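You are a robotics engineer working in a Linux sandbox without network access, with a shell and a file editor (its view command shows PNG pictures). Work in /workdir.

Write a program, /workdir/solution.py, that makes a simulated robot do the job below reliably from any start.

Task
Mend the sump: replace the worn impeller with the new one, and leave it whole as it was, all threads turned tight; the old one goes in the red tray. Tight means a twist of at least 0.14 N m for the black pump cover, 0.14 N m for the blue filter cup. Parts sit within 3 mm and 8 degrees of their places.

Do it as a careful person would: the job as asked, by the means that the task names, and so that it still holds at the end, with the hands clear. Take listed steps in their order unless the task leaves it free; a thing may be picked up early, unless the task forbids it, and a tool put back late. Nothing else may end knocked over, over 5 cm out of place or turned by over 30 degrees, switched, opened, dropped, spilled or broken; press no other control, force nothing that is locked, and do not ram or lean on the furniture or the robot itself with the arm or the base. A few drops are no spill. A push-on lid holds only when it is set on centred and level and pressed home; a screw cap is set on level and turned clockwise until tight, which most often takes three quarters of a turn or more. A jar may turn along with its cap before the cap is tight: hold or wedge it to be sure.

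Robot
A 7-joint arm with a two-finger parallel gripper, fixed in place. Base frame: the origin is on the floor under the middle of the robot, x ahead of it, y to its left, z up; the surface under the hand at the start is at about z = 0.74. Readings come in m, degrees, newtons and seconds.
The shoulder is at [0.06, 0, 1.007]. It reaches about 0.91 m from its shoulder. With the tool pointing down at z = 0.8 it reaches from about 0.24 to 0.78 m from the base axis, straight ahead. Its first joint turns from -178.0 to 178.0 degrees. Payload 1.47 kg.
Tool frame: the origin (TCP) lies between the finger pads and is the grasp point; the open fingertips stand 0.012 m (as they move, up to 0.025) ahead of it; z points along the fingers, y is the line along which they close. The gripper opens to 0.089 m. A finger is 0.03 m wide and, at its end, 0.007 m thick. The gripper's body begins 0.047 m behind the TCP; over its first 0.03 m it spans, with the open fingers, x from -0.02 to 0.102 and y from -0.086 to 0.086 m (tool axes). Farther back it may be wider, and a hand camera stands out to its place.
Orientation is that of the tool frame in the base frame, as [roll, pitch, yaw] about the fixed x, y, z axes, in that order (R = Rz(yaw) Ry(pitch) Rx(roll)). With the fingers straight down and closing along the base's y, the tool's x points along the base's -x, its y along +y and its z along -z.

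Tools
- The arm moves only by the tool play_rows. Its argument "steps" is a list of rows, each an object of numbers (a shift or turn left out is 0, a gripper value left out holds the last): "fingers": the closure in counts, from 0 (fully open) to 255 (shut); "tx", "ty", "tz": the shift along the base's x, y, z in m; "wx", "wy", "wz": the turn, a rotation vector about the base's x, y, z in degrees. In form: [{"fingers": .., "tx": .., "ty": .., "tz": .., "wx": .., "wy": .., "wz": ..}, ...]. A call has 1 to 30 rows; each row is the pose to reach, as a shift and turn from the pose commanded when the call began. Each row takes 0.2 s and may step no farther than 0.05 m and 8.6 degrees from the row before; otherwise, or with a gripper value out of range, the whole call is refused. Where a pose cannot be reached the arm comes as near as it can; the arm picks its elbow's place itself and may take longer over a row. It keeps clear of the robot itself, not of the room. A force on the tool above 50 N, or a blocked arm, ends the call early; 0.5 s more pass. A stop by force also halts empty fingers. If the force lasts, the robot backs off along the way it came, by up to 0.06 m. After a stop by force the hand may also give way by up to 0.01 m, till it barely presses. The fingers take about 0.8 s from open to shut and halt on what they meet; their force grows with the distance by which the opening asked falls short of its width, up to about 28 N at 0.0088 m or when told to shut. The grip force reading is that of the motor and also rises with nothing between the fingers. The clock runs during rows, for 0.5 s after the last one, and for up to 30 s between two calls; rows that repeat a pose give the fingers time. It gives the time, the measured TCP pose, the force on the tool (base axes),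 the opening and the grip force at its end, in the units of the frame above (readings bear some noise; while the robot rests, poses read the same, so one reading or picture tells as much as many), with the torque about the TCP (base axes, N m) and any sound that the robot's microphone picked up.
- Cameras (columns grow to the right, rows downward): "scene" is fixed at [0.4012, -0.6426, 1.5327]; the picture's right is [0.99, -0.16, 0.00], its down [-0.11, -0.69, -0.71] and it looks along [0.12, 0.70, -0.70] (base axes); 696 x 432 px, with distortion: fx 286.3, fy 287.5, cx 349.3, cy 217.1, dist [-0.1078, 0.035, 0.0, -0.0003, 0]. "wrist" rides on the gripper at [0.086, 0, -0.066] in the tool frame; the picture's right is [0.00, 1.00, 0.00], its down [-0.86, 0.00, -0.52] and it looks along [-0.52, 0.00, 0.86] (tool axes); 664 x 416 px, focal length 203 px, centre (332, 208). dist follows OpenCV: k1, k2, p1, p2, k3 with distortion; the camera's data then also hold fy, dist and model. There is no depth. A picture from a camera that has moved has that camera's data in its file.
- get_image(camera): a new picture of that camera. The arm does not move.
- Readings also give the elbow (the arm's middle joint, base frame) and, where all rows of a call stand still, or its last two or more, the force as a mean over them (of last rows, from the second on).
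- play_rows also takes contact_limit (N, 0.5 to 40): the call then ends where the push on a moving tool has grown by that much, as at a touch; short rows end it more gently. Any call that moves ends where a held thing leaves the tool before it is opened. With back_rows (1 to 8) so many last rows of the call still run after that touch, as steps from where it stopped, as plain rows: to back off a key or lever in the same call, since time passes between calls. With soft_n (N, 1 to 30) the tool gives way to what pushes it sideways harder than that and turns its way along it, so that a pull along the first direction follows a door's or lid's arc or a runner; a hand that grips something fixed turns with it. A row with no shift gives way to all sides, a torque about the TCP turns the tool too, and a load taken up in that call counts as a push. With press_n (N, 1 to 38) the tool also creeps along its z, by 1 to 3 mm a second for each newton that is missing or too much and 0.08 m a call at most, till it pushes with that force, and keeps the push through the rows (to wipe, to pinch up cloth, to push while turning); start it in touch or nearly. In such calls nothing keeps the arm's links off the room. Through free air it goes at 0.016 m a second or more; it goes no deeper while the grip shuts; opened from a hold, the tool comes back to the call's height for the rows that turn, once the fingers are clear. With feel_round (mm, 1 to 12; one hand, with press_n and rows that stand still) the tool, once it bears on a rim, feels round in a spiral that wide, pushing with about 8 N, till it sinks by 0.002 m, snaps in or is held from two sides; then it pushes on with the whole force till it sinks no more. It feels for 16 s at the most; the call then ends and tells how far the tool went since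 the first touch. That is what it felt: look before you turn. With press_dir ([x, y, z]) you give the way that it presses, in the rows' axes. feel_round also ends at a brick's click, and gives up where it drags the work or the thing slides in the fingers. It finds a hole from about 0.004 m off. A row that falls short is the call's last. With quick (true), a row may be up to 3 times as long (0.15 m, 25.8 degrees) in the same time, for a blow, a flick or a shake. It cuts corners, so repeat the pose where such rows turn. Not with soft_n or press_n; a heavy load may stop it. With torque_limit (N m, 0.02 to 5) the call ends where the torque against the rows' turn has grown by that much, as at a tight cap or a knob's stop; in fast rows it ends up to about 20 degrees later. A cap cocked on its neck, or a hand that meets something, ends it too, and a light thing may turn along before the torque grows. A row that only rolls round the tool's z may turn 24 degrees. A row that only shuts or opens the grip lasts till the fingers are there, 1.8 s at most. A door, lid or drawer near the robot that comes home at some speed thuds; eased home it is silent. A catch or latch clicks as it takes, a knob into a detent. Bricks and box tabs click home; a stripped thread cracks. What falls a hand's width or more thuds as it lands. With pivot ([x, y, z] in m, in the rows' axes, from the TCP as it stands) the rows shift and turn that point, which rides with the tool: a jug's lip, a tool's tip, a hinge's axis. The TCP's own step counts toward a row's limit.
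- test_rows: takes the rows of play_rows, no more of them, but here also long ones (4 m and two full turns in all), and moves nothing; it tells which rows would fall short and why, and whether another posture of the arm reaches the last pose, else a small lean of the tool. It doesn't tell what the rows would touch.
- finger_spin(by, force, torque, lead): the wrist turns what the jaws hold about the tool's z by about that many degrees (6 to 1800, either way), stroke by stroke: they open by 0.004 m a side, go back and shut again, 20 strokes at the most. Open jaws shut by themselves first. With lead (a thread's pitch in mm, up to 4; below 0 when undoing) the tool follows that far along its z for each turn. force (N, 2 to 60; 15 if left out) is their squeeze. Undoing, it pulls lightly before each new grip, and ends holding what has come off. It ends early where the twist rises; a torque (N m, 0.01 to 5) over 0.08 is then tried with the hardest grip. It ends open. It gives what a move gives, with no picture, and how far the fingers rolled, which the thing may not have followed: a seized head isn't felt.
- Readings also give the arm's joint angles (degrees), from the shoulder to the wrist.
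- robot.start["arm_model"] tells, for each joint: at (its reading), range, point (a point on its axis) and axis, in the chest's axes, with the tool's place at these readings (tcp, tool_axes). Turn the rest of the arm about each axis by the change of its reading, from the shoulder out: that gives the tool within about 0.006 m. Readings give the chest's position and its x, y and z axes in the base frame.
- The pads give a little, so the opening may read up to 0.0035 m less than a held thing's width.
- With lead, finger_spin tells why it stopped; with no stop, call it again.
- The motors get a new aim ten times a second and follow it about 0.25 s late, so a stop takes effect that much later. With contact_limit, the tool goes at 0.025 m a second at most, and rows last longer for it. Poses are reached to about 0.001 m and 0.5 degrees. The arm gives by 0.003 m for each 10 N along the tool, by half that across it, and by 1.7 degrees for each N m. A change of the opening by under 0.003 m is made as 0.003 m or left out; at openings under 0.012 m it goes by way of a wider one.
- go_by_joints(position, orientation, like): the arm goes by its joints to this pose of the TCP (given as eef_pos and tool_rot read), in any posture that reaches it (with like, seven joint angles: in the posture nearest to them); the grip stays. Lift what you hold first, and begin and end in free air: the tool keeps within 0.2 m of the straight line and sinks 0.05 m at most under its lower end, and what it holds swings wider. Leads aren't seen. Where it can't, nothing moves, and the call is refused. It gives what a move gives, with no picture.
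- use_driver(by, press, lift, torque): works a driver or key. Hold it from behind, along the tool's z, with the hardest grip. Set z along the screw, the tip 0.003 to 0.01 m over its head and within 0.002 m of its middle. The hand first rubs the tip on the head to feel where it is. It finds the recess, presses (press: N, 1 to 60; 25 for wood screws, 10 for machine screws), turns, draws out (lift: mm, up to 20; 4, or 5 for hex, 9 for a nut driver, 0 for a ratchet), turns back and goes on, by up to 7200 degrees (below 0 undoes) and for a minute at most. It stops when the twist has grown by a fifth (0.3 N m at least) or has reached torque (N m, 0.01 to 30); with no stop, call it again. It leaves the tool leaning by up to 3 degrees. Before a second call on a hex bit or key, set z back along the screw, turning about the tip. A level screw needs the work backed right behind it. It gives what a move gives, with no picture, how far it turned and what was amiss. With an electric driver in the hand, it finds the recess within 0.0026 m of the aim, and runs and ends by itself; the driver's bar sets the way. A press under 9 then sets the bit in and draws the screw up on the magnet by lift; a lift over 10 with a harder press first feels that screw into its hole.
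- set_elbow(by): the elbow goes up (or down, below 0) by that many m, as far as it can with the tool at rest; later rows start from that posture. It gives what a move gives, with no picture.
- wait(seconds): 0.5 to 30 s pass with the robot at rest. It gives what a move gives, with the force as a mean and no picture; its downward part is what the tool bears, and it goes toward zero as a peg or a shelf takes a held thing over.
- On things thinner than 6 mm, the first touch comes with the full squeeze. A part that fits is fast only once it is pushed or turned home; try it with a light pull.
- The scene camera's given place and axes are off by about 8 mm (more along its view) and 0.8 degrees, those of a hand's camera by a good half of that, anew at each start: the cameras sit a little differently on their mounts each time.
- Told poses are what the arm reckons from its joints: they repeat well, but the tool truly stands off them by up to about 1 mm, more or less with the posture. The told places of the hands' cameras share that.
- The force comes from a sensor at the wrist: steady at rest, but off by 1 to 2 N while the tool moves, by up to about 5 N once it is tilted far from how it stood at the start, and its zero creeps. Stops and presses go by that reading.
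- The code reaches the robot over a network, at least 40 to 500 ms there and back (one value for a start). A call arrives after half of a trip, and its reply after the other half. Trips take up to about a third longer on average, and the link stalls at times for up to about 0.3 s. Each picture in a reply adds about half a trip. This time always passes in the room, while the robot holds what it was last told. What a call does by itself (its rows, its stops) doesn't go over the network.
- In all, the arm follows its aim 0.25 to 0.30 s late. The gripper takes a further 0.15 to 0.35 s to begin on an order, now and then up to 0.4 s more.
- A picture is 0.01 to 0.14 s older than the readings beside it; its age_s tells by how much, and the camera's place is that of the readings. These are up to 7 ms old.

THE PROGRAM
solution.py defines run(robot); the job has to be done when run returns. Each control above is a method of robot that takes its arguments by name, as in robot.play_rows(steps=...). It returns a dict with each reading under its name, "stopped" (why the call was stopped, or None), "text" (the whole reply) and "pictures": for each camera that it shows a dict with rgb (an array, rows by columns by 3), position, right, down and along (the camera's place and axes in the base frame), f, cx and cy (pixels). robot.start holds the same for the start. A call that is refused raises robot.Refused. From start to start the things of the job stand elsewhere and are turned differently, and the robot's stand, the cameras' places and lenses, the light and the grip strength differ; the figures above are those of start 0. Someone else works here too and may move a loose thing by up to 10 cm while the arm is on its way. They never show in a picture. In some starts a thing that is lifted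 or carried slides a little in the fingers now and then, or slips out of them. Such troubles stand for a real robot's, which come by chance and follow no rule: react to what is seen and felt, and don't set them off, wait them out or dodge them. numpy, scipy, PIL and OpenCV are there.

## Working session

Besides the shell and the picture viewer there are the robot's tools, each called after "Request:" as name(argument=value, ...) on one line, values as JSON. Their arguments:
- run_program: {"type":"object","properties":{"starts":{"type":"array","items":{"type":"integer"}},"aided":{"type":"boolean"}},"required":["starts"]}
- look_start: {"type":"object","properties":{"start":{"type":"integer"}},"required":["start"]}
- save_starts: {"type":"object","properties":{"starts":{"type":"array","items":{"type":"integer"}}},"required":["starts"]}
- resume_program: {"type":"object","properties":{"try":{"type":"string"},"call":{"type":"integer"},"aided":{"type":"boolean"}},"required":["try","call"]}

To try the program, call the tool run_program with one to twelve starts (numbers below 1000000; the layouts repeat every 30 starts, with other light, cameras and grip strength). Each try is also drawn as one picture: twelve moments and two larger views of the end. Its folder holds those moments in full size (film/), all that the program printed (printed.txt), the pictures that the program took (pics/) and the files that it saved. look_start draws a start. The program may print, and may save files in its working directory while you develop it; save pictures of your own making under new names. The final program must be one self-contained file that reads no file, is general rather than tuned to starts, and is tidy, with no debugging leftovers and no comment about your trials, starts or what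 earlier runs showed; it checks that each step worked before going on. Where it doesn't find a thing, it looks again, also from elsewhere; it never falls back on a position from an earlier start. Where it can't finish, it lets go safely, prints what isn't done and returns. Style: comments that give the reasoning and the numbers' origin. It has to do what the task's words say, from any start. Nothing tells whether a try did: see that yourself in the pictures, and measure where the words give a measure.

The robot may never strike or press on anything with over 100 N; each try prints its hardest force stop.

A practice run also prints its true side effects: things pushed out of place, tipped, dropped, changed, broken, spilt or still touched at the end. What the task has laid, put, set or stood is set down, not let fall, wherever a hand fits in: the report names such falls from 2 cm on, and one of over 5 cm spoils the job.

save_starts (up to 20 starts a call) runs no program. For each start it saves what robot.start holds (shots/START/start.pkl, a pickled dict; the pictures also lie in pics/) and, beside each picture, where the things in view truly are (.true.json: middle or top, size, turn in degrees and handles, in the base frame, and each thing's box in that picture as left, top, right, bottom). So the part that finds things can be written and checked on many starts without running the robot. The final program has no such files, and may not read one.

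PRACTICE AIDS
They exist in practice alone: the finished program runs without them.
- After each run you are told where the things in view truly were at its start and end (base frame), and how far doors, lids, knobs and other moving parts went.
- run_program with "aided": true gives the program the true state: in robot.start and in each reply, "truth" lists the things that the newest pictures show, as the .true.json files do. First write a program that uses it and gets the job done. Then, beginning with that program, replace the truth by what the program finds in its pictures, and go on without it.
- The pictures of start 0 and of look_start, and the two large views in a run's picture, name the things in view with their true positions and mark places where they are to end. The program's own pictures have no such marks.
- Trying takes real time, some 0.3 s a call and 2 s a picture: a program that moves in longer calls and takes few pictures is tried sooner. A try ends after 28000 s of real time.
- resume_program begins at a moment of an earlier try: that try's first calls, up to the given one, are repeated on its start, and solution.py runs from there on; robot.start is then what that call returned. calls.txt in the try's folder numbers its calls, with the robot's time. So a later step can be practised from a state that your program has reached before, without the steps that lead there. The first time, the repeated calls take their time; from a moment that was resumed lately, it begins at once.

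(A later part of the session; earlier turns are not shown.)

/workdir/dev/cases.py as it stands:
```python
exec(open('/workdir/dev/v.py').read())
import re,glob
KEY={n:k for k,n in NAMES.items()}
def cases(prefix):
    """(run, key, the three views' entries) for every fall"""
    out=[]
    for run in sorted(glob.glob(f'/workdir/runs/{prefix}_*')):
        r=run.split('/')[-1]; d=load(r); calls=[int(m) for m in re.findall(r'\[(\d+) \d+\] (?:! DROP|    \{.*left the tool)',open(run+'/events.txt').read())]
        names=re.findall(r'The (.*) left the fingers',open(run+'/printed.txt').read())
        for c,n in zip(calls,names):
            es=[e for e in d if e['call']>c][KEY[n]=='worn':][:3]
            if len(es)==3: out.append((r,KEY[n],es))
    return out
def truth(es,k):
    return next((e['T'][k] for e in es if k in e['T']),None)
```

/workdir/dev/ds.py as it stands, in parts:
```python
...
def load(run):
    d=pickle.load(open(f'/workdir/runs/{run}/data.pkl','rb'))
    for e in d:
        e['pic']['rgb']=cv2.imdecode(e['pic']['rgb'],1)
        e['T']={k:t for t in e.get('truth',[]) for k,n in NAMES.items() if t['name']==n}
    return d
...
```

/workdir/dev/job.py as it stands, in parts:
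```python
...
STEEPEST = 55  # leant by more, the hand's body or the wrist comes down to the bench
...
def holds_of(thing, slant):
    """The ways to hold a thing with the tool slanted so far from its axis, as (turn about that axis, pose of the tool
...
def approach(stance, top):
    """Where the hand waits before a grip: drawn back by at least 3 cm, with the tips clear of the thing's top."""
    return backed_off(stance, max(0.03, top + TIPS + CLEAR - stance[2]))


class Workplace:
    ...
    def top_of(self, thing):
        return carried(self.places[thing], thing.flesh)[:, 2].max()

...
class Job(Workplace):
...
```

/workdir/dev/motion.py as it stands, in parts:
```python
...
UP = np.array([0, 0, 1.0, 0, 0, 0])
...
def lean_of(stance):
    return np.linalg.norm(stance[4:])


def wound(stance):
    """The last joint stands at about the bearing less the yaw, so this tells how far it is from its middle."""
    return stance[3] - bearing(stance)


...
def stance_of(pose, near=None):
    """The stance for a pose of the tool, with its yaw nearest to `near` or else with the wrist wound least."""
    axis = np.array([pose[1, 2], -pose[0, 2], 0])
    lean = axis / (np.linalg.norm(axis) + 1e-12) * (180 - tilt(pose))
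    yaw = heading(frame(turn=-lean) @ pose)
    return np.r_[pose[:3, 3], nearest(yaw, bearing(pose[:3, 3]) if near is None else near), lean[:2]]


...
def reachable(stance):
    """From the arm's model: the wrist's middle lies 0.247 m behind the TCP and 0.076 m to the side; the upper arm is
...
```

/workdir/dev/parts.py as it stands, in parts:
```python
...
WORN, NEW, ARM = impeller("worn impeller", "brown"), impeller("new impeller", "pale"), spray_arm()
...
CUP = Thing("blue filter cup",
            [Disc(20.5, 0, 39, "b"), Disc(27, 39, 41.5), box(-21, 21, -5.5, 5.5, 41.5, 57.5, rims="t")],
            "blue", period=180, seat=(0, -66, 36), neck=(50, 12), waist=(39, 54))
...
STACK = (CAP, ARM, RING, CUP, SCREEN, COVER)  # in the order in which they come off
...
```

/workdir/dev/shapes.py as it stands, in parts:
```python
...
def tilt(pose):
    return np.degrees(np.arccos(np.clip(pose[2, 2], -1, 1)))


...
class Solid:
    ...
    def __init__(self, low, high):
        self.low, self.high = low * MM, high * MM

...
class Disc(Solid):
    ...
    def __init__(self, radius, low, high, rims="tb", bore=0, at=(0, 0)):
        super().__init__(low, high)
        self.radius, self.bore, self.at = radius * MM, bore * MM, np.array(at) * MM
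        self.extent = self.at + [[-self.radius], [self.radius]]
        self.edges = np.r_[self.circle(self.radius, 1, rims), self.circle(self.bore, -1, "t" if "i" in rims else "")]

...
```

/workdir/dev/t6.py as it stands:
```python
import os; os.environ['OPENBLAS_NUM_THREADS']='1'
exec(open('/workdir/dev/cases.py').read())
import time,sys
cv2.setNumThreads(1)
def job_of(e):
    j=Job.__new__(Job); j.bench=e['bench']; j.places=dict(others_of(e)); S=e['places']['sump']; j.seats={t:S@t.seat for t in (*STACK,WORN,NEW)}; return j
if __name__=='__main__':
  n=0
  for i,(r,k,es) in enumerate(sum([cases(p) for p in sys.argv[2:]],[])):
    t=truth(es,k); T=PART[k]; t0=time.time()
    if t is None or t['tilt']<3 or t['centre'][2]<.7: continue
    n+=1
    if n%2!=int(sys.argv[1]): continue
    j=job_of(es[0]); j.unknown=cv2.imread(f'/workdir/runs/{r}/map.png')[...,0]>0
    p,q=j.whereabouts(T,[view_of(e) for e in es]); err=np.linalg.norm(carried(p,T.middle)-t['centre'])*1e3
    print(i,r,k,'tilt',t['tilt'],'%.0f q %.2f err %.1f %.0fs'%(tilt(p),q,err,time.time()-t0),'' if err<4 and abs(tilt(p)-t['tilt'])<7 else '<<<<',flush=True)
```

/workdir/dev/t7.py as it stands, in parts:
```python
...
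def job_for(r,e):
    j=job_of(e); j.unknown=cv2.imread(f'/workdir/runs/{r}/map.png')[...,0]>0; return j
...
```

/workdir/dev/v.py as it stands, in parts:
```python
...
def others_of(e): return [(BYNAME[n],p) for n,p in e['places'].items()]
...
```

```bash
cd /workdir; cat dev/sight.py
```

```text
# ---------------------------------------------------------------------------------------------------------------------
# Finding a model in pictures
# ---------------------------------------------------------------------------------------------------------------------

# Light and colour cast vary, so each picture is scaled until the wooden bench has this colour.
WOOD = np.array([120.0, 90.0, 66.0])
# The parts' colours beside the wood's, as logarithms of red / green, blue / green and brightness: the usual values
# and their play. Brightness has most play, because of shadows and glints.
COLOURS = {"wood": ((0, 0, -0.1), (0.13, 0.2, 1.0)),
           "red": ((0.6, 0.1, -0.3), (0.3, 0.2, 1.2)),
           "blue": ((-0.65, 0.72, -0.2), (0.3, 0.3, 1.2)),
           "yellow": ((-0.06, -0.7, 0), (0.18, 0.38, 1.2)),
           "brown": ((-0.03, -0.06, -0.8), (0.1, 0.13, 0.55)),
           "pale": ((-0.25, 0.25, 0.5), (0.13, 0.14, 0.7)),
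           "black": ((-0.25, 0.27, -0.9), (0.13, 0.14, 0.6))}
# Edges are sought in brightness, red less green and yellow less blue.
CHANNELS = np.array([[1 / 3, 1, 0.5], [1 / 3, -1, 0.5], [1 / 3, 0, -1]], np.float32)
# A model in its true place has half or more of its edges borne out; grain and shadows bear out up to a third.
SURE = 0.33


def wood_colour(rgb):
    """The median of the brownish pixels in the upper half of a picture of the bench, where no fingers are."""
    pixels = rgb[: len(rgb) // 2].reshape(-1, 3).astype(float)
    r, g, b = pixels.T
    return np.median(pixels[(r > 1.05 * g) & (g > 1.05 * b) & (g > 30)], axis=0)


def sample(image, pixels):
    """The image's values between its pixels, for any array of [column, row]; 0 outside it."""
    flat = pixels.reshape(-1, pixels.shape[-2], 2).astype(np.float32)
    return cv2.remap(image, flat, None, cv2.INTER_LINEAR).reshape(pixels.shape[:-1] + image.shape[2:])


def camera_pose(picture):
    pose = frame(picture["position"])
    axes = np.array([picture[axis] for axis in ("right", "down", "along")]).T
    pose[:3, :3] = Rotation.from_matrix(axes).as_matrix()
    return pose


class View:
    """A picture of the wrist camera, with the poses of the tool and of the camera (as told, and as corrected)."""

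    def __init__(self, picture, mount, gap, wood):
        # The centre is given from the picture's corner, while arrays count from the first pixel's middle.
        self.f, self.middle = picture["f"], np.array([picture["cx"], picture["cy"]]) - 0.5
        self.camera = self.told = camera_pose(picture)
        self.tool, self.fingers = self.told @ np.linalg.inv(mount), fingers(gap)
        self.rgb = (picture["rgb"] * (WOOD / wood)).astype(np.float32)
        self.size = np.array(self.rgb.shape[1::-1])
        self.channels = cv2.GaussianBlur(self.rgb @ CHANNELS, (0, 0), 0.6)
        self.maps = {}

    def project(self, points, camera=None):
        local = carried(np.linalg.inv(self.camera if camera is None else camera), points)
        return self.middle + self.f * local[..., :2] / np.maximum(local[..., 2:], 0.01)

    def likeness(self, colour):
        """For each pixel, how like that colour it is (0 to 1). The fingers are blanked, lest they pass for a part."""
        if colour not in self.maps:
            r, g, b = np.moveaxis(np.log((cv2.GaussianBlur(self.rgb, (0, 0), 0.8) + 8) / (WOOD + 8)), -1, 0)
            usual, play = COLOURS[colour]
            off = np.sum(((np.dstack([r - g, b - g, (r + g + b) / 3]) - usual) / play) ** 2, axis=-1)
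            like = (1 / (1 + off ** 2)).astype(np.float32)
            for solid in self.fingers:
                corners = np.array([[*corner, z] for corner in solid.corners for z in (solid.low, solid.high)])
                cv2.fillConvexPoly(like, cv2.convexHull(self.project(carried(self.tool, corners)).astype(np.int32)), 0)
            self.maps[colour] = like
        return self.maps[colour]

    def shows(self, colour, points):
        """How like that colour the picture is at these points in the room."""
        return sample(self.likeness(colour), self.project(points))

    def grain(self, blur):
        """For each pixel the direction of the edges near it, as the cosine and sine of twice their angle; shorter
        where they run every way or are faint (a slope under 2.5 % of the brightness is mostly noise)."""
        if blur not in self.maps:
            dx, dy = (cv2.Sobel(self.channels, -1, *order, scale=1 / 8) for order in ((1, 0), (0, 1)))
            xx, xy, yy = (cv2.GaussianBlur(np.sum(a * b, axis=-1), (0, 0), blur)
                          for a, b in ((dx, dx), (dx, dy), (dy, dy)))
            faint = 0.025 * (self.channels[..., 0] + 25)
            self.maps[blur] = np.dstack([yy - xx, -2 * xy]) / (xx + yy + faint ** 2)[..., None]
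        return self.maps[blur]

    def rate(self, thing, poses, blur, count):
        """A quick rating of many poses by `count` edge points: edges that run as the thing's own do, and its colour
        inside its outline but not 4 mm outside. Five points more are counted than show, so a few prove little."""
        local = (np.linalg.inv(self.camera) @ poses).astype(np.float32)
        turn, shift = local[:, :3, :3], local[:, None, :3, 3]
        edges = thing.edges[np.linspace(0, len(thing.edges) - 1, count).astype(int)].astype(np.float32)

        def pixels(points):
            seen = (turn.reshape(-1, 3) @ points.T.astype(np.float32)).reshape(len(poses), 3, -1)
            seen = seen.transpose(0, 2, 1) + shift
            return self.middle.astype(np.float32) + seen[..., :2] * (self.f / np.maximum(seen[..., 2:], 0.01))

        eye = -(shift @ turn)[:, 0]
        first, second = (eye @ edges[:, k].T > np.sum(edges[:, k] * edges[:, 0], axis=1) for k in (2, 3))
        shown, outline = first | second, first ^ second
        at = pixels(edges[:, 0])
        u, v = np.moveaxis(pixels(edges[:, 0] + MM * edges[:, 1]) - at, -1, 0)
        grain = sample(self.grain(blur), at)
        agree = (grain[..., 0] * (u * u - v * v) + grain[..., 1] * 2 * u * v) / (u * u + v * v + 1e-9)
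        rates = 2 * np.sum(agree * shown, axis=1) / (shown.sum(axis=1) + 5)
        if thing.colour:
            inside = sample(self.likeness(thing.colour), pixels(thing.flesh[: count // 2]))
            outside = sample(self.likeness(thing.colour), pixels(edges[:, 0] + 4 * MM * (edges[:, 2] + edges[:, 3])))
            rates += inside.mean(axis=1) - np.sum(outside * outline, axis=1) / (outline.sum(axis=1) + 5)
        return rates

    def visible(self, thing, pose, others):
        """The edges of a thing that are in this picture, and behind neither itself, the fingers nor other things."""
        eye = carried(np.linalg.inv(pose), self.camera[:3, 3])
        facing = np.einsum("nij,nj->ni", thing.edges[:, 2:], eye - thing.edges[:, 0]) > 0
        edges = np.concatenate([thing.edges[facing.any(axis=1)], *[solid.flanks(eye) for solid in thing.solids]])
        pixels = self.project(carried(pose, edges[:, 0]))
        edges = edges[((pixels > 6) & (pixels < self.size - 6)).all(axis=1)]
        screens = [(other.solids, place) for other, place in others if other is not thing]
        for solids, place in [(thing.solids, pose), (self.fingers, self.tool), *screens]:
            back = np.linalg.inv(place)
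            edges = edges[~hidden(solids, carried(back @ pose, edges[:, 0]), carried(back, self.camera[:3, 3]))]
        return edges

    def match(self, edges, pose, reach):
        """Looks square to each edge, up to `reach` pixels, for the step in the picture that is strongest and nearest
        and runs the same way. Gives the edges' normals, the pixels found and how clear each step is (0 to 1)."""
        pixels = self.project(carried(pose, edges[:, 0]))
        along = self.project(carried(pose, edges[:, 0] + 0.1 * MM * edges[:, 1])) - pixels
        along /= np.linalg.norm(along, axis=1, keepdims=True) + 1e-9
        normals = along[:, ::-1] * [1, -1]
        offsets = np.arange(-reach - 1, reach + 1.01, 0.5)
        lines = pixels[:, None] + offsets[:, None] * normals[:, None]
        strip = np.array([sample(self.channels, lines + k * along[:, None]) for k in (-1, 0, 1)])
        across = np.linalg.norm((strip[:, :, 2:] - strip[:, :, :-2]).mean(axis=0), axis=-1)
        sideways = np.linalg.norm(strip[2] - strip[0], axis=-1)[:, 2:-2] / 2
        left, peak, right = across[:, :-2], across[:, 1:-1], across[:, 2:]
        faint = 0.03 * (strip[1, :, 2:-2, 0] + 25)
        clear = np.clip((peak ** 2 - 2 * sideways ** 2) / (peak ** 2 + faint ** 2), 0, 1)
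        clear *= (peak >= left) & (peak > right)
        best = np.argmax(clear * np.sqrt(peak) * np.exp(-(offsets[2:-2] / reach) ** 2), axis=1)
        # A parabola through the peak and its neighbours places the step between the samples.
        pick = np.arange(len(edges)), best
        bend = np.minimum(left[pick] - 2 * peak[pick] + right[pick], -1e-6)
        found = offsets[2:-2][best] + np.clip(0.25 * (left[pick] - right[pick]) / bend, -0.25, 0.25)
        return normals, pixels + found[:, None] * normals, clear[pick]


def as_seen(thing, view, pose):
    """A copy of the thing with just those edges that this picture shows clearly, each moved to where it is seen.
    Fitted to a later picture, it tells how the thing has slid in the fingers, free of the model's own errors."""
    edges = view.visible(thing, pose, ())
    _, found, clear = view.match(edges, pose, 1.5)
    points = carried(np.linalg.inv(view.camera) @ pose, edges[:, 0])
    points[:, :2] = (found - view.middle) / view.f * points[:, 2:]
    edges[:, 0] = carried(np.linalg.inv(pose) @ view.camera, points)
    flanks = ~edges[:, 2].any(axis=1)
    edges[flanks, 2:] = carried(np.linalg.inv(pose), view.camera[:3, 3]) - edges[flanks, :1]
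    seen = copy.copy(thing)
    seen.edges, seen.solids, seen.colour = edges[clear > 0.6], [], None
    return seen


def adjust(views, arrange, spread, others, reaches):
    """Moves things until their edges lie on those in the pictures, matching them anew for each reach (pixels).
    arrange(x) gives the camera's shift on its mount (or None) and the things with their poses, for numbers x that are
    0 give or take `spread`. Returns x and the share of the edges that the pictures bear out to within a pixel."""
    x, spread = np.zeros(len(spread)), np.array(spread, float)
    pairs = []

    def misses(x):
        mount, things = arrange(x * spread)
        result = []
        for view, index, points, normals, found, _ in pairs:
            pixels = view.project(carried(things[index][1], points), None if mount is None else view.told @ mount)
            result.append(np.sum(normals * (pixels - found), axis=1))
        return np.concatenate(result)

    for reach in reaches:
        mount, things = arrange(x * spread)
        pairs.clear()
        for view in views:
            if mount is not None:
                view.camera = view.told @ mount
            for index, (thing, pose) in enumerate(things):
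                edges = view.visible(thing, pose, [*things, *others])
                if len(edges):
                    pairs.append((view, index, edges[:, 0], *view.match(edges, pose, reach)))
        if not pairs:
            return x * spread, 0.0
        clear = np.concatenate([pair[-1] for pair in pairs])
        # Gauss-Newton steps, with Cauchy weights against false matches and the spread as a prior.
        for _ in range(4):
            miss = misses(x)
            slopes = np.array([(misses(x + 1e-3 * unit) - miss) / 1e-3 for unit in np.eye(len(x))])
            weighted = slopes * clear / (1 + (miss / (0.3 * reach)) ** 2)
            x = x - np.linalg.solve(weighted @ slopes.T + np.eye(len(x)), weighted @ miss + x)
    return x * spread, float(np.sum(clear * np.exp(-misses(x) ** 2)) / (len(clear) + 10))


def varied(pose, axes, x):
    """The pose shifted and turned by each row of x, along and about the given axes."""
    x = np.atleast_2d(x)
    moves = np.tile(np.eye(4), (len(x), 1, 1))
    moves[:, :3, :3], moves[:, :3, 3] = Rotation.from_rotvec(x[:, 3:], degrees=True).as_matrix(), x[:, :3]
    return axes @ moves @ np.linalg.inv(axes) @ pose


def search(thing, views, pose, axes, spread, drop):
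    """The six changes of a pose, within `spread`, that suit the pictures best. Many are drawn at random; the best of
    them climb by ever smaller random steps while the worst third drops out. drop(points), if given, tells how far
    each set of points would fall, so that only poses which rest on something are drawn."""
    # A rating is felt some 4 mm away, so one pose is drawn for each 4 mm by which the edges can move.
    points = carried(np.linalg.inv(axes) @ pose, thing.edges[:, 0])
    levers = np.sqrt(np.sum(points ** 2, axis=1, keepdims=True) - points ** 2).max(axis=0)
    notch = np.r_[[4 * MM] * 3, np.degrees(4 * MM / levers)]
    notches = np.maximum(2 * spread / notch * [1, 1, drop is None, 1, 1, 1], 1)
    count = int(np.clip(notches.prod(), 400, 150000 if drop else 60000))

    def batches(x):
        return np.array_split(x, len(x) // 4000 + 1)

    def rate(x, blur, detail):
        poses = (varied(pose, axes, batch) for batch in batches(x))
        return np.concatenate([np.mean([view.rate(thing, some, blur, detail) for view in views], 0) for some in poses])

    x = RANDOM.uniform(-spread, spread, (count, 6))
    if drop:
        outline = np.c_[thing.edges[:, 0], np.ones(len(thing.edges))][:: len(thing.edges) // 50]
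        for batch in batches(x):
            batch[:, 2] -= drop((varied(pose, axes, batch)[:, :3] @ outline.T).transpose(0, 2, 1))
    x = x[np.argsort(-rate(x, 2.5, 60))[: max(24, count // 200)]]
    stride = max(1, notches.prod() / count) ** (1 / max(1, np.sum(notches > 1)))
    while stride > 0.1:
        steps = np.minimum(spread, notch * stride) * RANDOM.normal(0, 0.6, (len(x), 40, 6))
        steps[:, 0] = 0
        young = np.clip(x[:, None] + steps, -spread, spread)
        blur = 2.5 if stride > 0.4 else 1.5 if stride > 0.2 else 0.8
        rates = rate(young.reshape(-1, 6), blur, 150).reshape(len(x), 40)
        x = young[np.arange(len(x)), rates.argmax(axis=1)][np.argsort(-rates.max(axis=1))[: max(6, len(x) * 2 // 3)]]
        stride *= 0.7
    return x[:6]


def locate(thing, views, pose, spread, axes=None, others=(), drop=None):
    """Where a thing is, given a guess and how far off that may be: three shifts and three turns, along and about
    axes that, if not given, stand upright in its middle. Returns the pose and how well the pictures bear it out."""
    axes = frame(carried(pose, thing.middle), (0, 0, heading(pose))) if axes is None else axes
    turn_shows = thing.period > 0 or spread[3] > 45 or 30 < tilt(np.linalg.inv(axes) @ pose) < 150
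    spread = np.array(spread, float) * [1, 1, 1, 1, 1, turn_shows]
    free = np.flatnonzero(spread)

    def polish(rough):
        start, pivot = varied(pose, axes, rough)[0], axes @ frame(rough[:3])

        def moved(x):
            return varied(start, pivot, np.eye(6)[free].T @ x)[0]

        play = np.minimum(spread, [0.003] * 3 + [3] * 3)[free]
        x, share = adjust(views, lambda x: (None, [(thing, moved(x))]), play, others, (2, 1.5, 1.5))
        if thing.colour:
            colour = np.mean([view.shows(thing.colour, carried(moved(x), thing.flesh[:300])) for view in views])
            share *= min(1, 0.3 + 2 * colour)
        # Of two fits that are about as good, the one nearer to the guess is likelier.
        return share - 0.08 * np.linalg.norm((rough[free] + x) / spread[free]), moved(x), share

    fits = map(polish, [np.zeros(6), *search(thing, views, pose, axes, spread, drop)])
    return max(fits, key=lambda fit: fit[0])[1:]
```

```bash
cd /workdir; cat > dev/t8.py <<'EOF'
exec(open('/workdir/dev/t7.py').read().split("if __name__")[0])
r='030_start41'; d=load(r); e=d[-1]; j=job_for(r,e); j.barred=[]
pose=j.places[CUP]; print(pose, tilt(pose)); top=j.top_of(CUP); print(top)
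for slant in range(0,165,5):
    hs=list(holds_of(CUP,slant)); ok=[]
    for turn,hold,w in hs:
        s=stance_of(pose@hold)
        if lean_of(s)<STEEPEST: ok.append((turn,int(lean_of(s)),int(wound(s)),reachable(s+UP*.05),reachable(approach(s,top))))
    print(slant,len(hs),ok)
EOF
python3 dev/t8.py
```

```text
Traceback (most recent call last):
  File "/workdir/dev/t8.py", line 1, in <module>
    exec(open('/workdir/dev/t7.py').read().split("if __name__")[0])
    ~~~~^^^^^^^^^^^^^^^^^^^^^^^^^^^^^^^^^^^^^^^^^^^^^^^^^^^^^^^^^^^
  File "<string>", line 1
    exec(open('/workdir/dev/t6.py').read().split("
                                                 ^
SyntaxError: unterminated string literal (detected at line 1)
```

```bash
cd /workdir; cat > dev/w.py <<'EOF'
import os; os.environ['OPENBLAS_NUM_THREADS']='1'
exec(open('/workdir/dev/cases.py').read())
def job_for(r,e):
    j=Job.__new__(Job); Workplace.__init__(j); j.bench=e['bench']; j.places=dict(others_of(e)); S=e['places']['sump']; j.seats={t:S@t.seat for t in (*STACK,WORN,NEW)}
    j.unknown=cv2.imread(f'/workdir/runs/{r}/map.png')[...,0]>0; j.held=None; return j
EOF
sed -i '1s/.*/exec(open("\/workdir\/dev\/w.py").read())/' dev/t8.py; python3 dev/t8.py
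```

```text
[[ 0.309 -0.311 -0.899  0.471]
 [ 0.871 -0.288  0.398 -0.373]
 [-0.382 -0.906  0.182  0.758]
 [ 0.     0.     0.     1.   ]] 79.52776396868457
0.7923419646718798
0 2 []
5 2 []
10 2 []
15 2 []
20 2 []
25 2 []
30 2 []
35 2 []
40 2 []
45 2 []
50 2 []
55 24 [(15, 53, 179, False, False), (30, 41, -174, False, False), (45, 31, -168, False, False), (60, 25, -162, False, False), (75, 25, -157, False, False), (90, 32, -151, False, False), (105, 42, -145, False, False), (120, 53, -139, False, False)]
60 24 [(15, 52, -178, False, False), (30, 39, -172, False, False), (45, 28, -167, False, False), (60, 20, -162, False, False), (75, 20, -157, False, False), (90, 28, -152, False, False), (105, 40, -147, False, False), (120, 52, -141, False, False)]
65 24 [(15, 51, -175, False, False), (30, 38, -170, False, False), (45, 25, -166, False, False), (60, 16, -162, False, False), (75, 16, -158, False, False), (90, 26, -153, False, False), (105, 38, -149, False, False), (120, 52, -144, False, False)]
70 24 [(15, 50, -173, False, False), (30, 36, -169, False, False), (45, 23, -165, False, False), (60, 11, -161, False, False), (75, 12, -158, False, False), (90, 24, -154, False, False), (105, 37, -151, False, False), (120, 51, -146, False, False)]
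75 24 [(15, 50, -170, False, False), (30, 36, -167, False, False), (45, 22, -164, False, False), (60, 8, -161, False, False), (75, 8, -158, False, False), (90, 22, -155, False, False), (105, 37, -152, False, False), (120, 51, -149, False, False)]
80 24 [(15, 51, -168, False, False), (30, 36, -165, False, False), (45, 21, -163, False, False), (60, 7, -161, False, False), (75, 7, -159, False, False), (90, 22, -157, False, False), (105, 37, -154, False, False), (120, 51, -151, False, False)]
85 24 [(15, 51, -166, False, False), (30, 37, -164, False, False), (45, 22, -162, False, False), (60, 8, -161, False, False), (75, 9, -159, False, False), (90, 23, -158, False, False), (105, 37, -156, False, False), (120, 52, -154, False, False)]
90 24 [(15, 52, -163, False, False), (30, 38, -162, False, False), (45, 24, -161, False, False), (60, 12, -160, False, False), (75, 13, -160, False, False), (90, 25, -159, False, False), (105, 39, -158, False, False), (120, 53, -156, False, False)]
95 24 [(15, 54, -161, False, False), (30, 40, -161, False, False), (45, 26, -160, False, False), (60, 17, -160, False, False), (75, 17, -160, False, False), (90, 27, -160, False, False), (105, 40, -159, False, False), (120, 54, -159, False, False)]
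100 24 [(30, 42, -159, False, False), (45, 30, -159, False, False), (60, 21, -160, False, False), (75, 21, -160, False, False), (90, 30, -161, False, False), (105, 42, -161, False, False)]
105 24 [(30, 44, -157, False, False), (45, 33, -159, False, False), (60, 26, -160, False, False), (75, 26, -161, False, False), (90, 34, -162, False, False), (105, 45, -163, False, False)]
110 24 [(30, 47, -156, False, False), (45, 37, -158, False, False), (60, 31, -159, False, False), (75, 31, -161, False, False), (90, 37, -163, False, False), (105, 48, -165, False, False)]
115 24 [(30, 50, -154, False, False), (45, 41, -157, False, False), (60, 36, -159, False, False), (75, 36, -162, False, False), (90, 41, -164, False, False), (105, 51, -167, False, False)]
120 24 [(30, 53, -152, False, False), (45, 45, -156, False, False), (60, 41, -159, False, False), (75, 41, -162, False, False), (90, 46, -165, False, False), (105, 54, -168, False, False)]
125 24 [(45, 50, -155, False, False), (60, 45, -159, False, False), (75, 46, -162, False, False), (90, 50, -166, False, False)]
130 24 [(45, 54, -154, False, False), (60, 50, -158, False, False), (75, 50, -163, False, False), (90, 54, -168, False, False)]
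135 24 []
140 24 []
145 24 []
150 24 []
155 24 []
160 24 []
```

```bash
cd /workdir; awk '/put_on new/{f=1} f{print}' runs/030_start33/events.txt | head -48 | cut -c1-200; echo; awk '/tighten blue/{f=1} f{print}' runs/030_start31/events.txt | head -22 | cut -c1-200
```

```text
[193 394] > put_on new impeller
[195 399]   loc impeller 1 sp 0.015 q 0.54 [0.4641, -0.1264, 0.7531] yaw 1.0 tilt 0.0 d [0.2, 0.1, 0.0] err [1.1, -0.4, 1.1] y -121.0 t 0 0.7s
[195 399] > plan_grip new impeller
[195 399] < plan_grip [ 0.4641 -0.1264  0.7796  0.9772 -0.     -0.      0.018 ] 
[197 403]   loc impeller 1 sp 0.006 q 0.01 [0.4639, -0.1256, 0.7531] yaw 1.2 tilt 0.0 d [-0.2, 0.8, 0.0] err [6.9, 98.4, 1.1] y -117.0 t 0 0.6s
[197 403] ! put_on the new impeller has moved
[197 403] > put_on new impeller
[206 421]   loc impeller 3 sp 0.13 q 0.56 [0.4583, -0.224, 0.7531] yaw 2.6 tilt 0.0 d [-5.9, -97.5, 0.0] err [1.3, 0.0, 1.1] y -117.0 t 0 2.8s
[206 421]   loc impeller 3 sp 0.012 q 0.56 [0.4583, -0.2239, 0.753] yaw 2.7 tilt 1.3 d [0.0, 0.1, -0.1] err [1.3, 0.1, 1.0] y -117.0 t 0 1.2s
[206 421] > plan_grip new impeller
[206 421] < plan_grip [ 0.4583 -0.224   0.7796  2.6182  0.      0.      0.018 ] 
[208 428]   loc impeller 1 sp 0.006 q 0.54 [0.458, -0.2243, 0.7531] yaw 2.7 tilt 0.0 d [-0.2, -0.3, -0.0] err [1.0, -0.3, 1.1] y -117.0 t 0 0.5s
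[212 433]   loc impeller 1 sp 0.004 q 0.32 [0.4582, -0.2247, 0.7531] yaw 2.7 tilt 0.0 d [0.1, -0.4, 0.0] err [1.2, -0.7, 0.1] y -117.0 t 0 0.7s
[213 435] ! put_on the fingers did not get the new impeller
[213 435] > put_on new impeller
[220 448]   loc impeller 3 sp 0.13 q 0.59 [0.4581, -0.2246, 0.7531] yaw 2.9 tilt 0.0 d [0.1, -0.3, 0.0] err [1.1, -0.6, 1.1] y -117.0 t 0 5.5s
[220 448]   loc impeller 3 sp 0.012 q 0.59 [0.4581, -0.2246, 0.7529] yaw 2.6 tilt 0.3 d [-0.0, 0.0, -0.2] err [1.1, -0.6, 0.9] y -117.0 t 0 1.4s
[220 448] > plan_grip new impeller
[220 448] < plan_grip [  0.4581  -0.2246   0.7796 -27.1018   0.       0.       0.018 ] 
[222 456]   loc impeller 1 sp 0.006 q 0.54 [0.4578, -0.2246, 0.7531] yaw 2.6 tilt 0.0 d [-0.3, 0.1, 0.0] err [0.8, -0.6, 1.1] y -117.0 t 0 0.8s
[226 462]   loc impeller 1 sp 0.004 q 0.32 [0.4574, -0.2256, 0.7531] yaw 2.2 tilt 0.0 d [-0.5, -1.0, -0.0] err [0.4, -0.6, 0.1] y -117.0 t 0 0.3s
[227 464] ! put_on the fingers did not get the new impeller
[227 464] > put_on new impeller
[234 476]   loc impeller 3 sp 0.13 q 0.54 [0.4614, -0.2179, 0.7531] yaw 2.4 tilt 0.0 d [3.5, 6.7, -0.0] err [0.4, -0.9, 1.1] y -117.0 t 0 3.0s
[234 476]   loc impeller 3 sp 0.003 q 0.14 [0.6505, -0.2102, 0.7908] yaw 3.5 tilt 0.0 d [-0.1, 0.7, -0.3] err [189.5, 6.8, 38.8] y -117.0 t 0 0.8s
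[234 476]   loc impeller 3 sp 0.13 q 0.15 [0.4576, -0.2226, 0.7496] yaw 3.4 tilt 1.3 d [-0.3, 1.9, -3.5] err [-3.4, -5.6, -2.4] y -117.0 t 0 7.9s
[234 476]   loc impeller 3 sp 0.05 q 0.09 [0.6498, -0.2122, 0.7762] yaw 2.6 tilt 0.8 d [-0.7, -1.4, 0.1] err [188.8, 4.8, 24.2] y -117.0 t 0 3.5s
[234 476]   loc impeller 3 sp 0.027000000000000003 q 0.54 [0.4613, -0.2179, 0.7526] yaw 1.8 tilt 0.6 d [1.3, 2.1, -0.5] err [0.3, -0.9, 0.6] y -117.0 t 0 6.9s
[234 476]   loc impeller 3 sp 0.07 q 0.14 [0.6504, -0.2101, 0.7909] yaw 3.6 tilt 0.8 d [-0.2, 0.8, -0.2] err [189.4, 6.9, 38.9] y -117.0 t 0 6.5s
[234 476]   loc impeller 3 sp 0.13 q 0.38 [0.3533, -0.1573, 0.7333] yaw -57.0 tilt 124.8 d [-104.5, 67.3, -19.8] err [-107.7, 59.7, -18.7] y -117.0 t 0 6.9s
[234 476]   loc impeller 3 sp 0.012 q 0.55 [0.4613, -0.2178, 0.7524] yaw 2.3 tilt 0.7 d [-0.0, 0.1, -0.7] err [0.3, -0.8, 0.4] y -117.0 t 0 1.3s
[234 476] > plan_grip new impeller
[234 476] < plan_grip [  0.4614  -0.2179   0.7796 -57.5904   0.       0.       0.018 ] 
[236 510]   loc impeller 1 sp 0.006 q 0.54 [0.4611, -0.2178, 0.7531] yaw 2.7 tilt 0.0 d [-0.2, 0.1, 0.0] err [0.1, -0.8, 1.1] y -117.0 t 0 0.6s
[240 516]   loc impeller 1 sp 0.004 q 0.46 [0.4612, -0.2179, 0.7531] yaw 3.3 tilt 0.0 d [0.0, -0.1, 0.0] err [0.2, -0.9, 0.1] y -117.0 t 0 0.5s
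[243 522]   loc impeller 1 sp 0.01 q 0.54 [0.6505, -0.2116, 0.8154] yaw -90.1 tilt 0.6 d [-0.5, -0.5, 0.4] err [-0.5, -0.6, 1.4] y 149.0 t 0 0.3s
[244 523] > sinks_to
[245 525]     {'contact_limit': 3.5} row 8: touch; the commanded pose now lies on the row's line, [] [0.6505, -0.2112, 0.8306] [0.3, 0.4, 0.3]
[245 525] < sinks_to 0.0 left 0.0135
[248 529]   loc impeller 1 sp 0.01 q 0.65 [0.6504, -0.2114, 0.8147] yaw -30.5 tilt 0.7 d [-0.2, -0.0, -0.1] err [0.4, -1.4, 0.7] y -151.0 t 0 0.2s
[249 531] > sinks_to
[250 533]     {'contact_limit': 3.5} row 8: touch; the commanded pose now lies on the row's line, [] [0.6506, -0.2111, 0.8307] [0.3, 0.2, 0.4]
[250 533] < sinks_to 0.0 left 0.0135
[253 537]   loc impeller 1 sp 0.01 q 0.63 [0.6506, -0.21, 0.8159] yaw 29.9 tilt 0.5 d [0.2, -0.1, 0.4] err [1.6, -1.0, 0.9] y -90.0 t 1 0.2s
[254 538] > sinks_to
[255 541]     {'contact_limit': 3.5} row 12: touch; the commanded pose now lies on the row's line [] [0.6499, -0.2106, 0.8219] [1.1, 0.7, -0.9]
[255 541] < sinks_to 0.0 left 0.0051
[258 544]   loc impeller 1 sp 0.01 q 0.63 [0.6505, -0.2119, 0.8158] yaw 29.7 tilt 0.3 d [-0.1, 0.0, -0.1] err [1.5, -0.9, 1.8] y -90.0 t 0 0.2s

[326 732] > tighten blue filter cup
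[328 738]   loc cup 1 sp 0.015 q 0.68 [0.5845, -0.3607, 0.8088] yaw -91.5 tilt 0.0 d [0.6, 0.3, 0.0] err [0.5, 0.3, -0.3] y -91.0 t 0 0.2s
[328 738] > plan_grip blue filter cup
[328 738] < plan_grip [  0.5845  -0.3607   0.85   -91.5187   0.       0.       0.012 ] 
[330 740]   loc cup 1 sp 0.006 q 0.58 [0.5843, -0.3608, 0.8088] yaw -92.5 tilt 0.0 d [-0.2, -0.2, 0.0] err [0.3, 0.2, -0.3] y -91.0 t 0 0.3s
[334 747]   loc cup 1 sp 0.004 q 0.61 [0.5849, -0.3602, 0.8088] yaw -91.6 tilt 0.0 d [0.7, 0.6, 0.0] err [0.9, -0.2, -0.3] y -92.0 t 1 0.2s
[341 762] > wind
[350 788] < wind -310.0 
[350 788] > wind
[351 793] < wind -40.0 
[351 793] > wind
[352 798]     {'torque_limit': 0.18} row 11: the torque grew by the amount asked; the commanded p [] [0.5833, -0.3612, 0.8447] [-0.1, -1.8, 0.3]
[352 798] < wind -19.8018 
[357 805] > put_on yellow bearing ring
[360 811]   loc ring 1 sp 0.015 q 0.60 [0.6094, -0.1404, 0.746] yaw -89.6 tilt 0.0 d [-0.1, 0.2, 0.0] err [0.4, -0.4, 0.0] y -90.0 t 0 0.3s
[360 811] > plan_grip yellow bearing ring
[360 811] < plan_grip [  0.6094  -0.1404   0.7665 -74.6066   0.       0.       0.036 ] 
[362 814]   loc ring 1 sp 0.006 q 0.76 [0.6096, -0.1401, 0.746] yaw -89.6 tilt 0.0 d [0.2, 0.3, 0.0] err [0.6, -0.1, 0.0] y -90.0 t 0 0.2s
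[366 821]   loc ring 1 sp 0.004 q 0.58 [0.6101, -0.1398, 0.746] yaw -89.6 tilt 0.0 d [0.5, 0.3, 0.0] err [0.1, 0.2, 0.0] y -90.0 t 0 0.2s
[369 827]   loc ring 1 sp 0.01 q 0.72 [0.65, -0.3597, 0.9033] yaw -89.6 tilt 0.4 d [-0.0, 0.2, -0.2] err [-0.0, 0.3, -0.7] y -90.0 t 0 0.1s
[370 829] > sinks_to
[371 834]     {'contact_limit': 3.5} row 17: touch; the commanded pose now lies on the row's line [] [0.6493, -0.3607, 0.8966] [0.1, -0.7, -0.4]
```

```bash
cd /workdir; awk '$1>=318 && $1<=357' runs/030_start31/joints.txt | sed 's/\[[^]]*\]//1' | cut -c1-150; grep -n "cup" runs/030_start31/events.txt | sed -n '1,40p' | cut -c1-190 | tail -14
```

```text
318 play_rows  [0.5834, -0.3619, 0.9053] [179.8, 0.2, -91.9] [0.5, -1.2, -0.9] [0.16, 0.09, 0.0] 0.0119
319 play_rows  [0.5839, -0.3613, 0.8649] [179.8, 0.2, -91.9] [0.8, -1.4, -0.3] [0.21, 0.13, 0.0] 0.0119
320 play_rows  [0.5835, -0.36, 0.8504] [179.7, 0.3, -91.9] [0.0, 0.0, -3.9] [0.19, 0.0, -0.01] 0.0119
321 play_rows  [0.584, -0.3611, 0.8526] [179.8, 0.2, -91.9] [0.0, -0.8, -0.2] [0.11, 0.02, 0.0] 0.0299
322 play_rows  [0.5838, -0.3613, 0.8804] [179.8, 0.2, -91.9] [0.2, -1.0, 0.0] [0.15, 0.05, 0.0] 0.0299
323 play_rows  [0.5835, -0.3605, 0.9001] [180.0, -0.2, -104.6] [-0.2, -0.8, -0.2] [0.11, -0.01, 0.0] 0.0299
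325 play_rows  [0.5839, -0.3613, 0.8975] [-180.0, 0.3, 5.4] [0.2, -0.7, -0.1] [0.11, 0.04, 0.0] 0.0299
327 play_rows  [0.5832, -0.3609, 0.9] [-180.0, 0.1, -104.5] [0.3, -0.8, 0.2] [0.11, 0.07, 0.0] 0.0299
329 play_rows  [0.5843, -0.3601, 0.8805] [-179.9, -0.2, -91.6] [0.5, -0.9, 0.0] [0.13, 0.08, 0.0] 0.0299
331 play_rows  [0.584, -0.3603, 0.8803] [-179.9, -0.1, -92.3] [0.0, -0.9, -0.2] [0.14, 0.02, 0.0] 0.0299
332 play_rows  [0.5841, -0.3602, 0.8512] [-179.9, -0.1, -92.3] [0.1, -1.0, 0.1] [0.15, 0.03, 0.01] 0.0299
333 play_rows  [0.5841, -0.3601, 0.851] [-179.9, -0.1, -92.3] [0.1, -1.1, 0.2] [0.15, 0.01, 0.01] 0.0119
335 play_rows  [0.5841, -0.3601, 0.851] [-179.9, -0.1, -92.3] [0.1, -0.9, -0.1] [0.14, 0.02, 0.01] 0.0261
336 play_rows  [0.5836, -0.3596, 0.8731] [-179.9, -0.1, -92.3] [0.3, -0.9, -0.2] [0.13, 0.06, 0.0] 0.0261
337 play_rows  [0.584, -0.3597, 0.8727] [179.7, 0.0, 64.0] [0.5, -0.8, -0.2] [0.11, 0.09, 0.0] 0.0261
338 play_rows  [0.5842, -0.3596, 0.8732] [179.6, 0.0, 87.6] [0.3, -0.7, -0.2] [0.1, 0.05, 0.0] 0.0261
339 play_rows  [0.5838, -0.3602, 0.851] [179.7, 0.0, 87.5] [0.4, -1.0, -0.3] [0.15, 0.07, 0.01] 0.0261
340 play_rows  [0.5839, -0.3602, 0.8512] [179.6, 0.0, 87.5] [0.3, -1.0, -0.4] [0.13, 0.04, 0.0] 0.0119
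341 play_rows  [0.584, -0.3604, 0.8512] [179.6, 0.0, 87.5] [-0.8, -0.2, 2.5] [0.16, 0.06, 0.01] 0.0119
342 play_rows  [0.5837, -0.3612, 0.8493] [179.7, -0.1, -68.6] [-0.8, -2.4, 4.1] [0.16, 0.06, 0.03] 0.0119
343 play_rows  [0.583, -0.3609, 0.8484] [179.8, -0.1, -169.7] [-2.6, -0.3, 4.6] [0.15, 0.04, 0.03] 0.0119
344 play_rows  [0.583, -0.3608, 0.8483] [179.9, -0.1, -169.7] [0.4, -0.9, -0.1] [0.13, 0.07, 0.0] 0.0261
345 play_rows  [0.5841, -0.36, 0.8683] [179.9, -0.1, -169.7] [0.1, -0.5, -0.3] [0.08, 0.02, 0.0] 0.0261
346 play_rows  [0.5841, -0.3597, 0.8679] [179.8, 0.0, -12.9] [0.1, -0.9, -0.2] [0.12, 0.04, 0.01] 0.0261
347 play_rows  [0.5845, -0.3603, 0.8677] [179.8, 0.1, 10.5] [0.2, -1.0, -0.3] [0.15, 0.04, 0.01] 0.0261
348 play_rows  [0.5841, -0.36, 0.846] [179.8, 0.1, 10.5] [-0.1, -0.7, -0.3] [0.1, 0.0, 0.0] 0.0261
349 play_rows  [0.5841, -0.3605, 0.8459] [179.7, 0.1, 10.4] [1.1, -2.0, 0.0] [0.04, 0.06, 0.0] 0.0119
350 play_rows  [0.5841, -0.361, 0.8454] [179.7, 0.0, -42.5] [0.2, -3.7, -0.6] [0.14, 0.03, 0.03] 0.0119
351 play_rows  [0.5837, -0.3612, 0.845] [179.8, -0.1, -82.4] [0.5, -3.6, -0.2] [0.11, 0.03, 0.07] 0.0119
352 play_rows  [0.5833, -0.3612, 0.8447] [179.8, -0.1, -102.1] [-0.1, -1.8, 0.3] [0.12, 0.03, -0.18] 0.0119
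353 play_rows  [0.5833, -0.3613, 0.8447] [179.8, -0.1, -102.1] [0.0, -1.5, 0.1] [0.15, 0.04, -0.02] 0.0119
354 play_rows  [0.5833, -0.3613, 0.8447] [179.8, -0.1, -102.3] [0.0, -1.1, -0.1] [0.12, 0.05, 0.21] 0.0119
355 play_rows  [0.5833, -0.3613, 0.8447] [179.8, 0.0, -102.9] [0.1, -0.9, 0.0] [0.1, 0.05, 0.24] 0.0119
356 play_rows  [0.5833, -0.3613, 0.8447] [179.8, 0.0, -103.5] [-0.1, -0.6, -0.1] [0.09, 0.05, 0.26] 0.0119
357 play_rows  [0.5833, -0.3613, 0.8447] [179.8, 0.0, -103.5] [0.0, -0.4, -0.3] [0.06, 0.02, 0.01] 0.0299
72:[119 254]   loc cup 1 sp 0.015 q 0.72 [0.3096, -0.3608, 0.7687] yaw -89.5 tilt 0.0 d [0.4, -2.2, 0.0] err [-0.4, 0.2, -0.3] y -89.0 t 0 0.3s
165:[306 690] > put_on blue filter cup
166:[308 697]   loc cup 1 sp 0.015 q 0.73 [0.3095, -0.3605, 0.7687] yaw -89.7 tilt 0.0 d [-0.1, 0.4, 0.0] err [-0.5, 0.5, -0.3] y -89.0 t 0 0.4s
167:[308 697] > plan_grip blue filter cup
169:[310 700]   loc cup 1 sp 0.006 q 0.61 [0.3095, -0.3602, 0.7687] yaw -90.7 tilt 0.0 d [0.0, 0.3, 0.0] err [-0.5, 0.8, -0.3] y -89.0 t 0 0.4s
170:[314 706]   loc cup 1 sp 0.004 q 0.48 [0.3107, -0.3603, 0.7687] yaw -91.1 tilt 0.0 d [1.2, -0.2, 0.0] err [-0.3, 0.7, -0.3] y -91.0 t 0 0.4s
171:[317 713]   loc cup 1 sp 0.01 q 0.74 [0.5833, -0.3603, 0.8631] yaw -92.0 tilt 0.4 d [0.1, 0.1, -0.4] err [0.3, 0.7, -0.9] y -92.0 t 0 0.2s
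175:[321 724] > check_seat blue filter cup
176:[326 732]   loc cup 2 sp 0.004 q 0.64 [0.5841, -0.3611, 0.8097] yaw -91.0 tilt 0.8 d [0.2, -0.2, 0.9] err [0.1, -0.1, 0.7] y -91.0 t 0 0.6s
177:[326 732] > tighten blue filter cup
178:[328 738]   loc cup 1 sp 0.015 q 0.68 [0.5845, -0.3607, 0.8088] yaw -91.5 tilt 0.0 d [0.6, 0.3, 0.0] err [0.5, 0.3, -0.3] y -91.0 t 0 0.2s
179:[328 738] > plan_grip blue filter cup
181:[330 740]   loc cup 1 sp 0.006 q 0.58 [0.5843, -0.3608, 0.8088] yaw -92.5 tilt 0.0 d [-0.2, -0.2, 0.0] err [0.3, 0.2, -0.3] y -91.0 t 0 0.3s
182:[334 747]   loc cup 1 sp 0.004 q 0.61 [0.5849, -0.3602, 0.8088] yaw -91.6 tilt 0.0 d [0.7, 0.6, 0.0] err [0.9, -0.2, -0.3] y -92.0 t 1 0.2s
```

```bash
cd /workdir; grep -h "is tight" runs/02[5-9]*/printed.txt runs/030*/printed.txt | awk '{print $2,$(NF-1)}' | sort | uniq -c | awk '{printf "%s:%s x%s, ",$2,$3,$1}'; echo; cat dev/stats.py; python3 dev/stats.py 028 030
```

```text
black:354 x1, black:355 x2, black:356 x3, black:357 x1, black:360 x1, black:362 x5, black:363 x2, blue:353 x1, blue:354 x1, blue:355 x1, blue:356 x2, blue:357 x1, blue:360 x3, blue:361 x2, blue:364 x1, blue:372 x1, 
import re,glob,sys,collections,numpy as np
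R=collections.defaultdict(list)
for p in sys.argv[1:]:
  for f in glob.glob(f'/workdir/runs/{p}_*/events.txt'):
    step=''
    for l in open(f):
        m=re.search(r'> (take_off|discard|put_on|press_cap|survey) ?(.*)',l)
        if m: step=m.group(1)
        m=re.search(r'loc (\w+) (\d) sp ([\d.]+) q ([\d.]+) \[(.*?)\] yaw \S+ tilt (\S+) d .*? err \[(.*?)\] y \S+ t (\d+)',l)
        if not m or step=='survey': continue
        n,v,sp,q,c,ti,e,t=m.groups(); e=np.linalg.norm(eval(e)); c=eval(c)
        if n=='impeller': n='worn' if step=='discard' else 'new'
        if float(sp)==.01: continue
        R[n,'3' if int(v)>=3 else sp if v=='1' else '2', 'ok' if e<3 and abs(float(ti)-int(t))<6 else 'bad' if e>12 else 'mid'].append(float(q))
for n in 'cap arm ring cup screen cover worn new tray'.split():
    s=n.ljust(7)
    for v in ('0.015','0.006','0.004','2','3'):
        a=R[n,v,'ok']; b=R[n,v,'bad']
        s+=f' | {v}: '+(f'{min(a):.2f} {np.median(a):.2f}' if a else '-')+(f' bad {max(b):.2f}' if b else '')
    print(s)
cap     | 0.015: 0.44 0.60 | 0.006: 0.57 0.65 | 0.004: 0.48 0.61 | 2: 0.60 0.69 | 3: -
arm     | 0.015: 0.53 0.60 | 0.006: 0.51 0.58 | 0.004: 0.46 0.55 | 2: 0.52 0.56 | 3: 0.60 0.60 bad 0.37
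ring    | 0.015: 0.50 0.63 | 0.006: 0.60 0.70 bad 0.01 | 0.004: 0.51 0.60 | 2: 0.64 0.71 | 3: 0.57 0.66
cup     | 0.015: 0.54 0.66 | 0.006: 0.52 0.60 | 0.004: 0.45 0.56 | 2: 0.60 0.67 | 3: 0.51 0.53 bad 0.31
screen  | 0.015: 0.61 0.79 | 0.006: 0.63 0.76 bad 0.11 | 0.004: 0.60 0.75 | 2: 0.67 0.75 | 3: 0.73 0.79 bad 0.14
cover   | 0.015: 0.53 0.64 | 0.006: 0.52 0.63 | 0.004: 0.36 0.50 | 2: 0.57 0.66 bad 0.31 | 3: 0.68 0.69 bad 0.35
worn    | 0.015: 0.44 0.53 | 0.006: 0.46 0.57 | 0.004: 0.39 0.48 | 2: - | 3: -
new     | 0.015: 0.47 0.60 bad 0.01 | 0.006: 0.53 0.60 bad 0.01 | 0.004: 0.02 0.48 | 2: 0.57 0.66 | 3: 0.54 0.56 bad 0.38
tray    | 0.015: 0.51 0.57 bad 0.42 | 0.006: - | 0.004: - | 2: - | 3: 0.58 0.63
```

```bash
cd /workdir; for f in runs/0[12]*/events.txt runs/030*/events.txt; do grep -q "first drop" $f && continue; grep -B1 -A400 "{.*left the tool" $f | awk -v f=$(basename $(dirname $f)) '/left the tool/ && /\{/{s=$0; getline; gsub(/.*measured one|the held.*\[\] /,"",s); print f, substr(s,1,70), $4; n=0; want=1; next} want && /err \[/ {match($0,/loc [a-z]+/); a=substr($0,RSTART+4,RLENGTH-4); match($0,/ t [0-9]+/); print "      ->",a,substr($0,RSTART,RLENGTH); want=0}'; done 2>/dev/null | paste - - | cut -c1-170; ls -d runs/0[12]* runs/030* | cut -d_ -f1 | uniq -c | tr '\n' ' '
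```

```text
025_start1 [299 526]     {} row 2: [0.4298, -0.4198, 0.8258] [-0.1, 0.1, 0.0] put_on	      -> cup  t 0
025_start7 [268 550]     {} row 7: [0.5182, -0.0371, 0.804] [-0.3, 0.2, 0.3] put_on	      -> screen  t 0
025_start9 [28 62]     {} row 14: [0.4405, -0.1305, 0.7932] [0.0, -0.3, 0.2] park	      -> cap  t 0
028_start22 [59 113]     {} row 14: [0.6096, -0.0898, 0.7919] [-0.3, 0.8, -0.4] park	      -> ring  t 0
028_start25 [135 324]     {} row 11: [0.5265, -0.3703, 0.8969] [-1.4, -0.8, -2.7] park	      -> cover  t 117
028_start28 [287 597]     {} row 5: [0.3883, -0.2613, 0.8409] [-0.5, -0.6, -0.2] put_on	      -> cup  t 0
028_start29 [43 81]     {} row 4: [0.6499, -0.2593, 0.9244] [-0.2, -0.3, 0.0] park	      -> arm  t 0
028_start29 [103 198]     {} row 15: [0.3297, -0.2502, 0.8353] [-0.4, -0.2, 0.0] park	      -> cup  t 0
028_start29 [138 263]     {} row 6: [0.6496, -0.2595, 0.9278] [-0.2, -0.2, -0.4] park	      -> screen  t 0
028_start29 [396 754]     {} row 7: [0.6202, -0.1305, 0.8518] [-0.2, 0.2, -0.4] put_on	      -> ring  t 0
030_start31 [393 878]     {} row 10: [0.5654, -0.3358, 0.8747] [0.0, -0.8, -0.3] put_on	      -> arm  t 0
030_start33 [92 183]     {'contact_limit': 3.5} row 8: [0.4791, -0.3605, 0.8227] [ take_off	      -> cup  t 0
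030_start41 [90 173]     {} row 9: [0.4821, -0.4185, 0.8382] [0.4, 0.3, 0.3] take_off	      -> cup  t 80
      1 runs/010       1 runs/011       1 runs/012       1 runs/013       1 runs/014       1 runs/015       1 runs/016       1 runs/017       1 runs/018       4 runs/019       3 runs/020      10 runs/021       1 runs/022       1 runs/023       1 runs/024       8 runs/025       8 runs/026       6 runs/027      12 runs/028       8 runs/029      12 runs/030 
```

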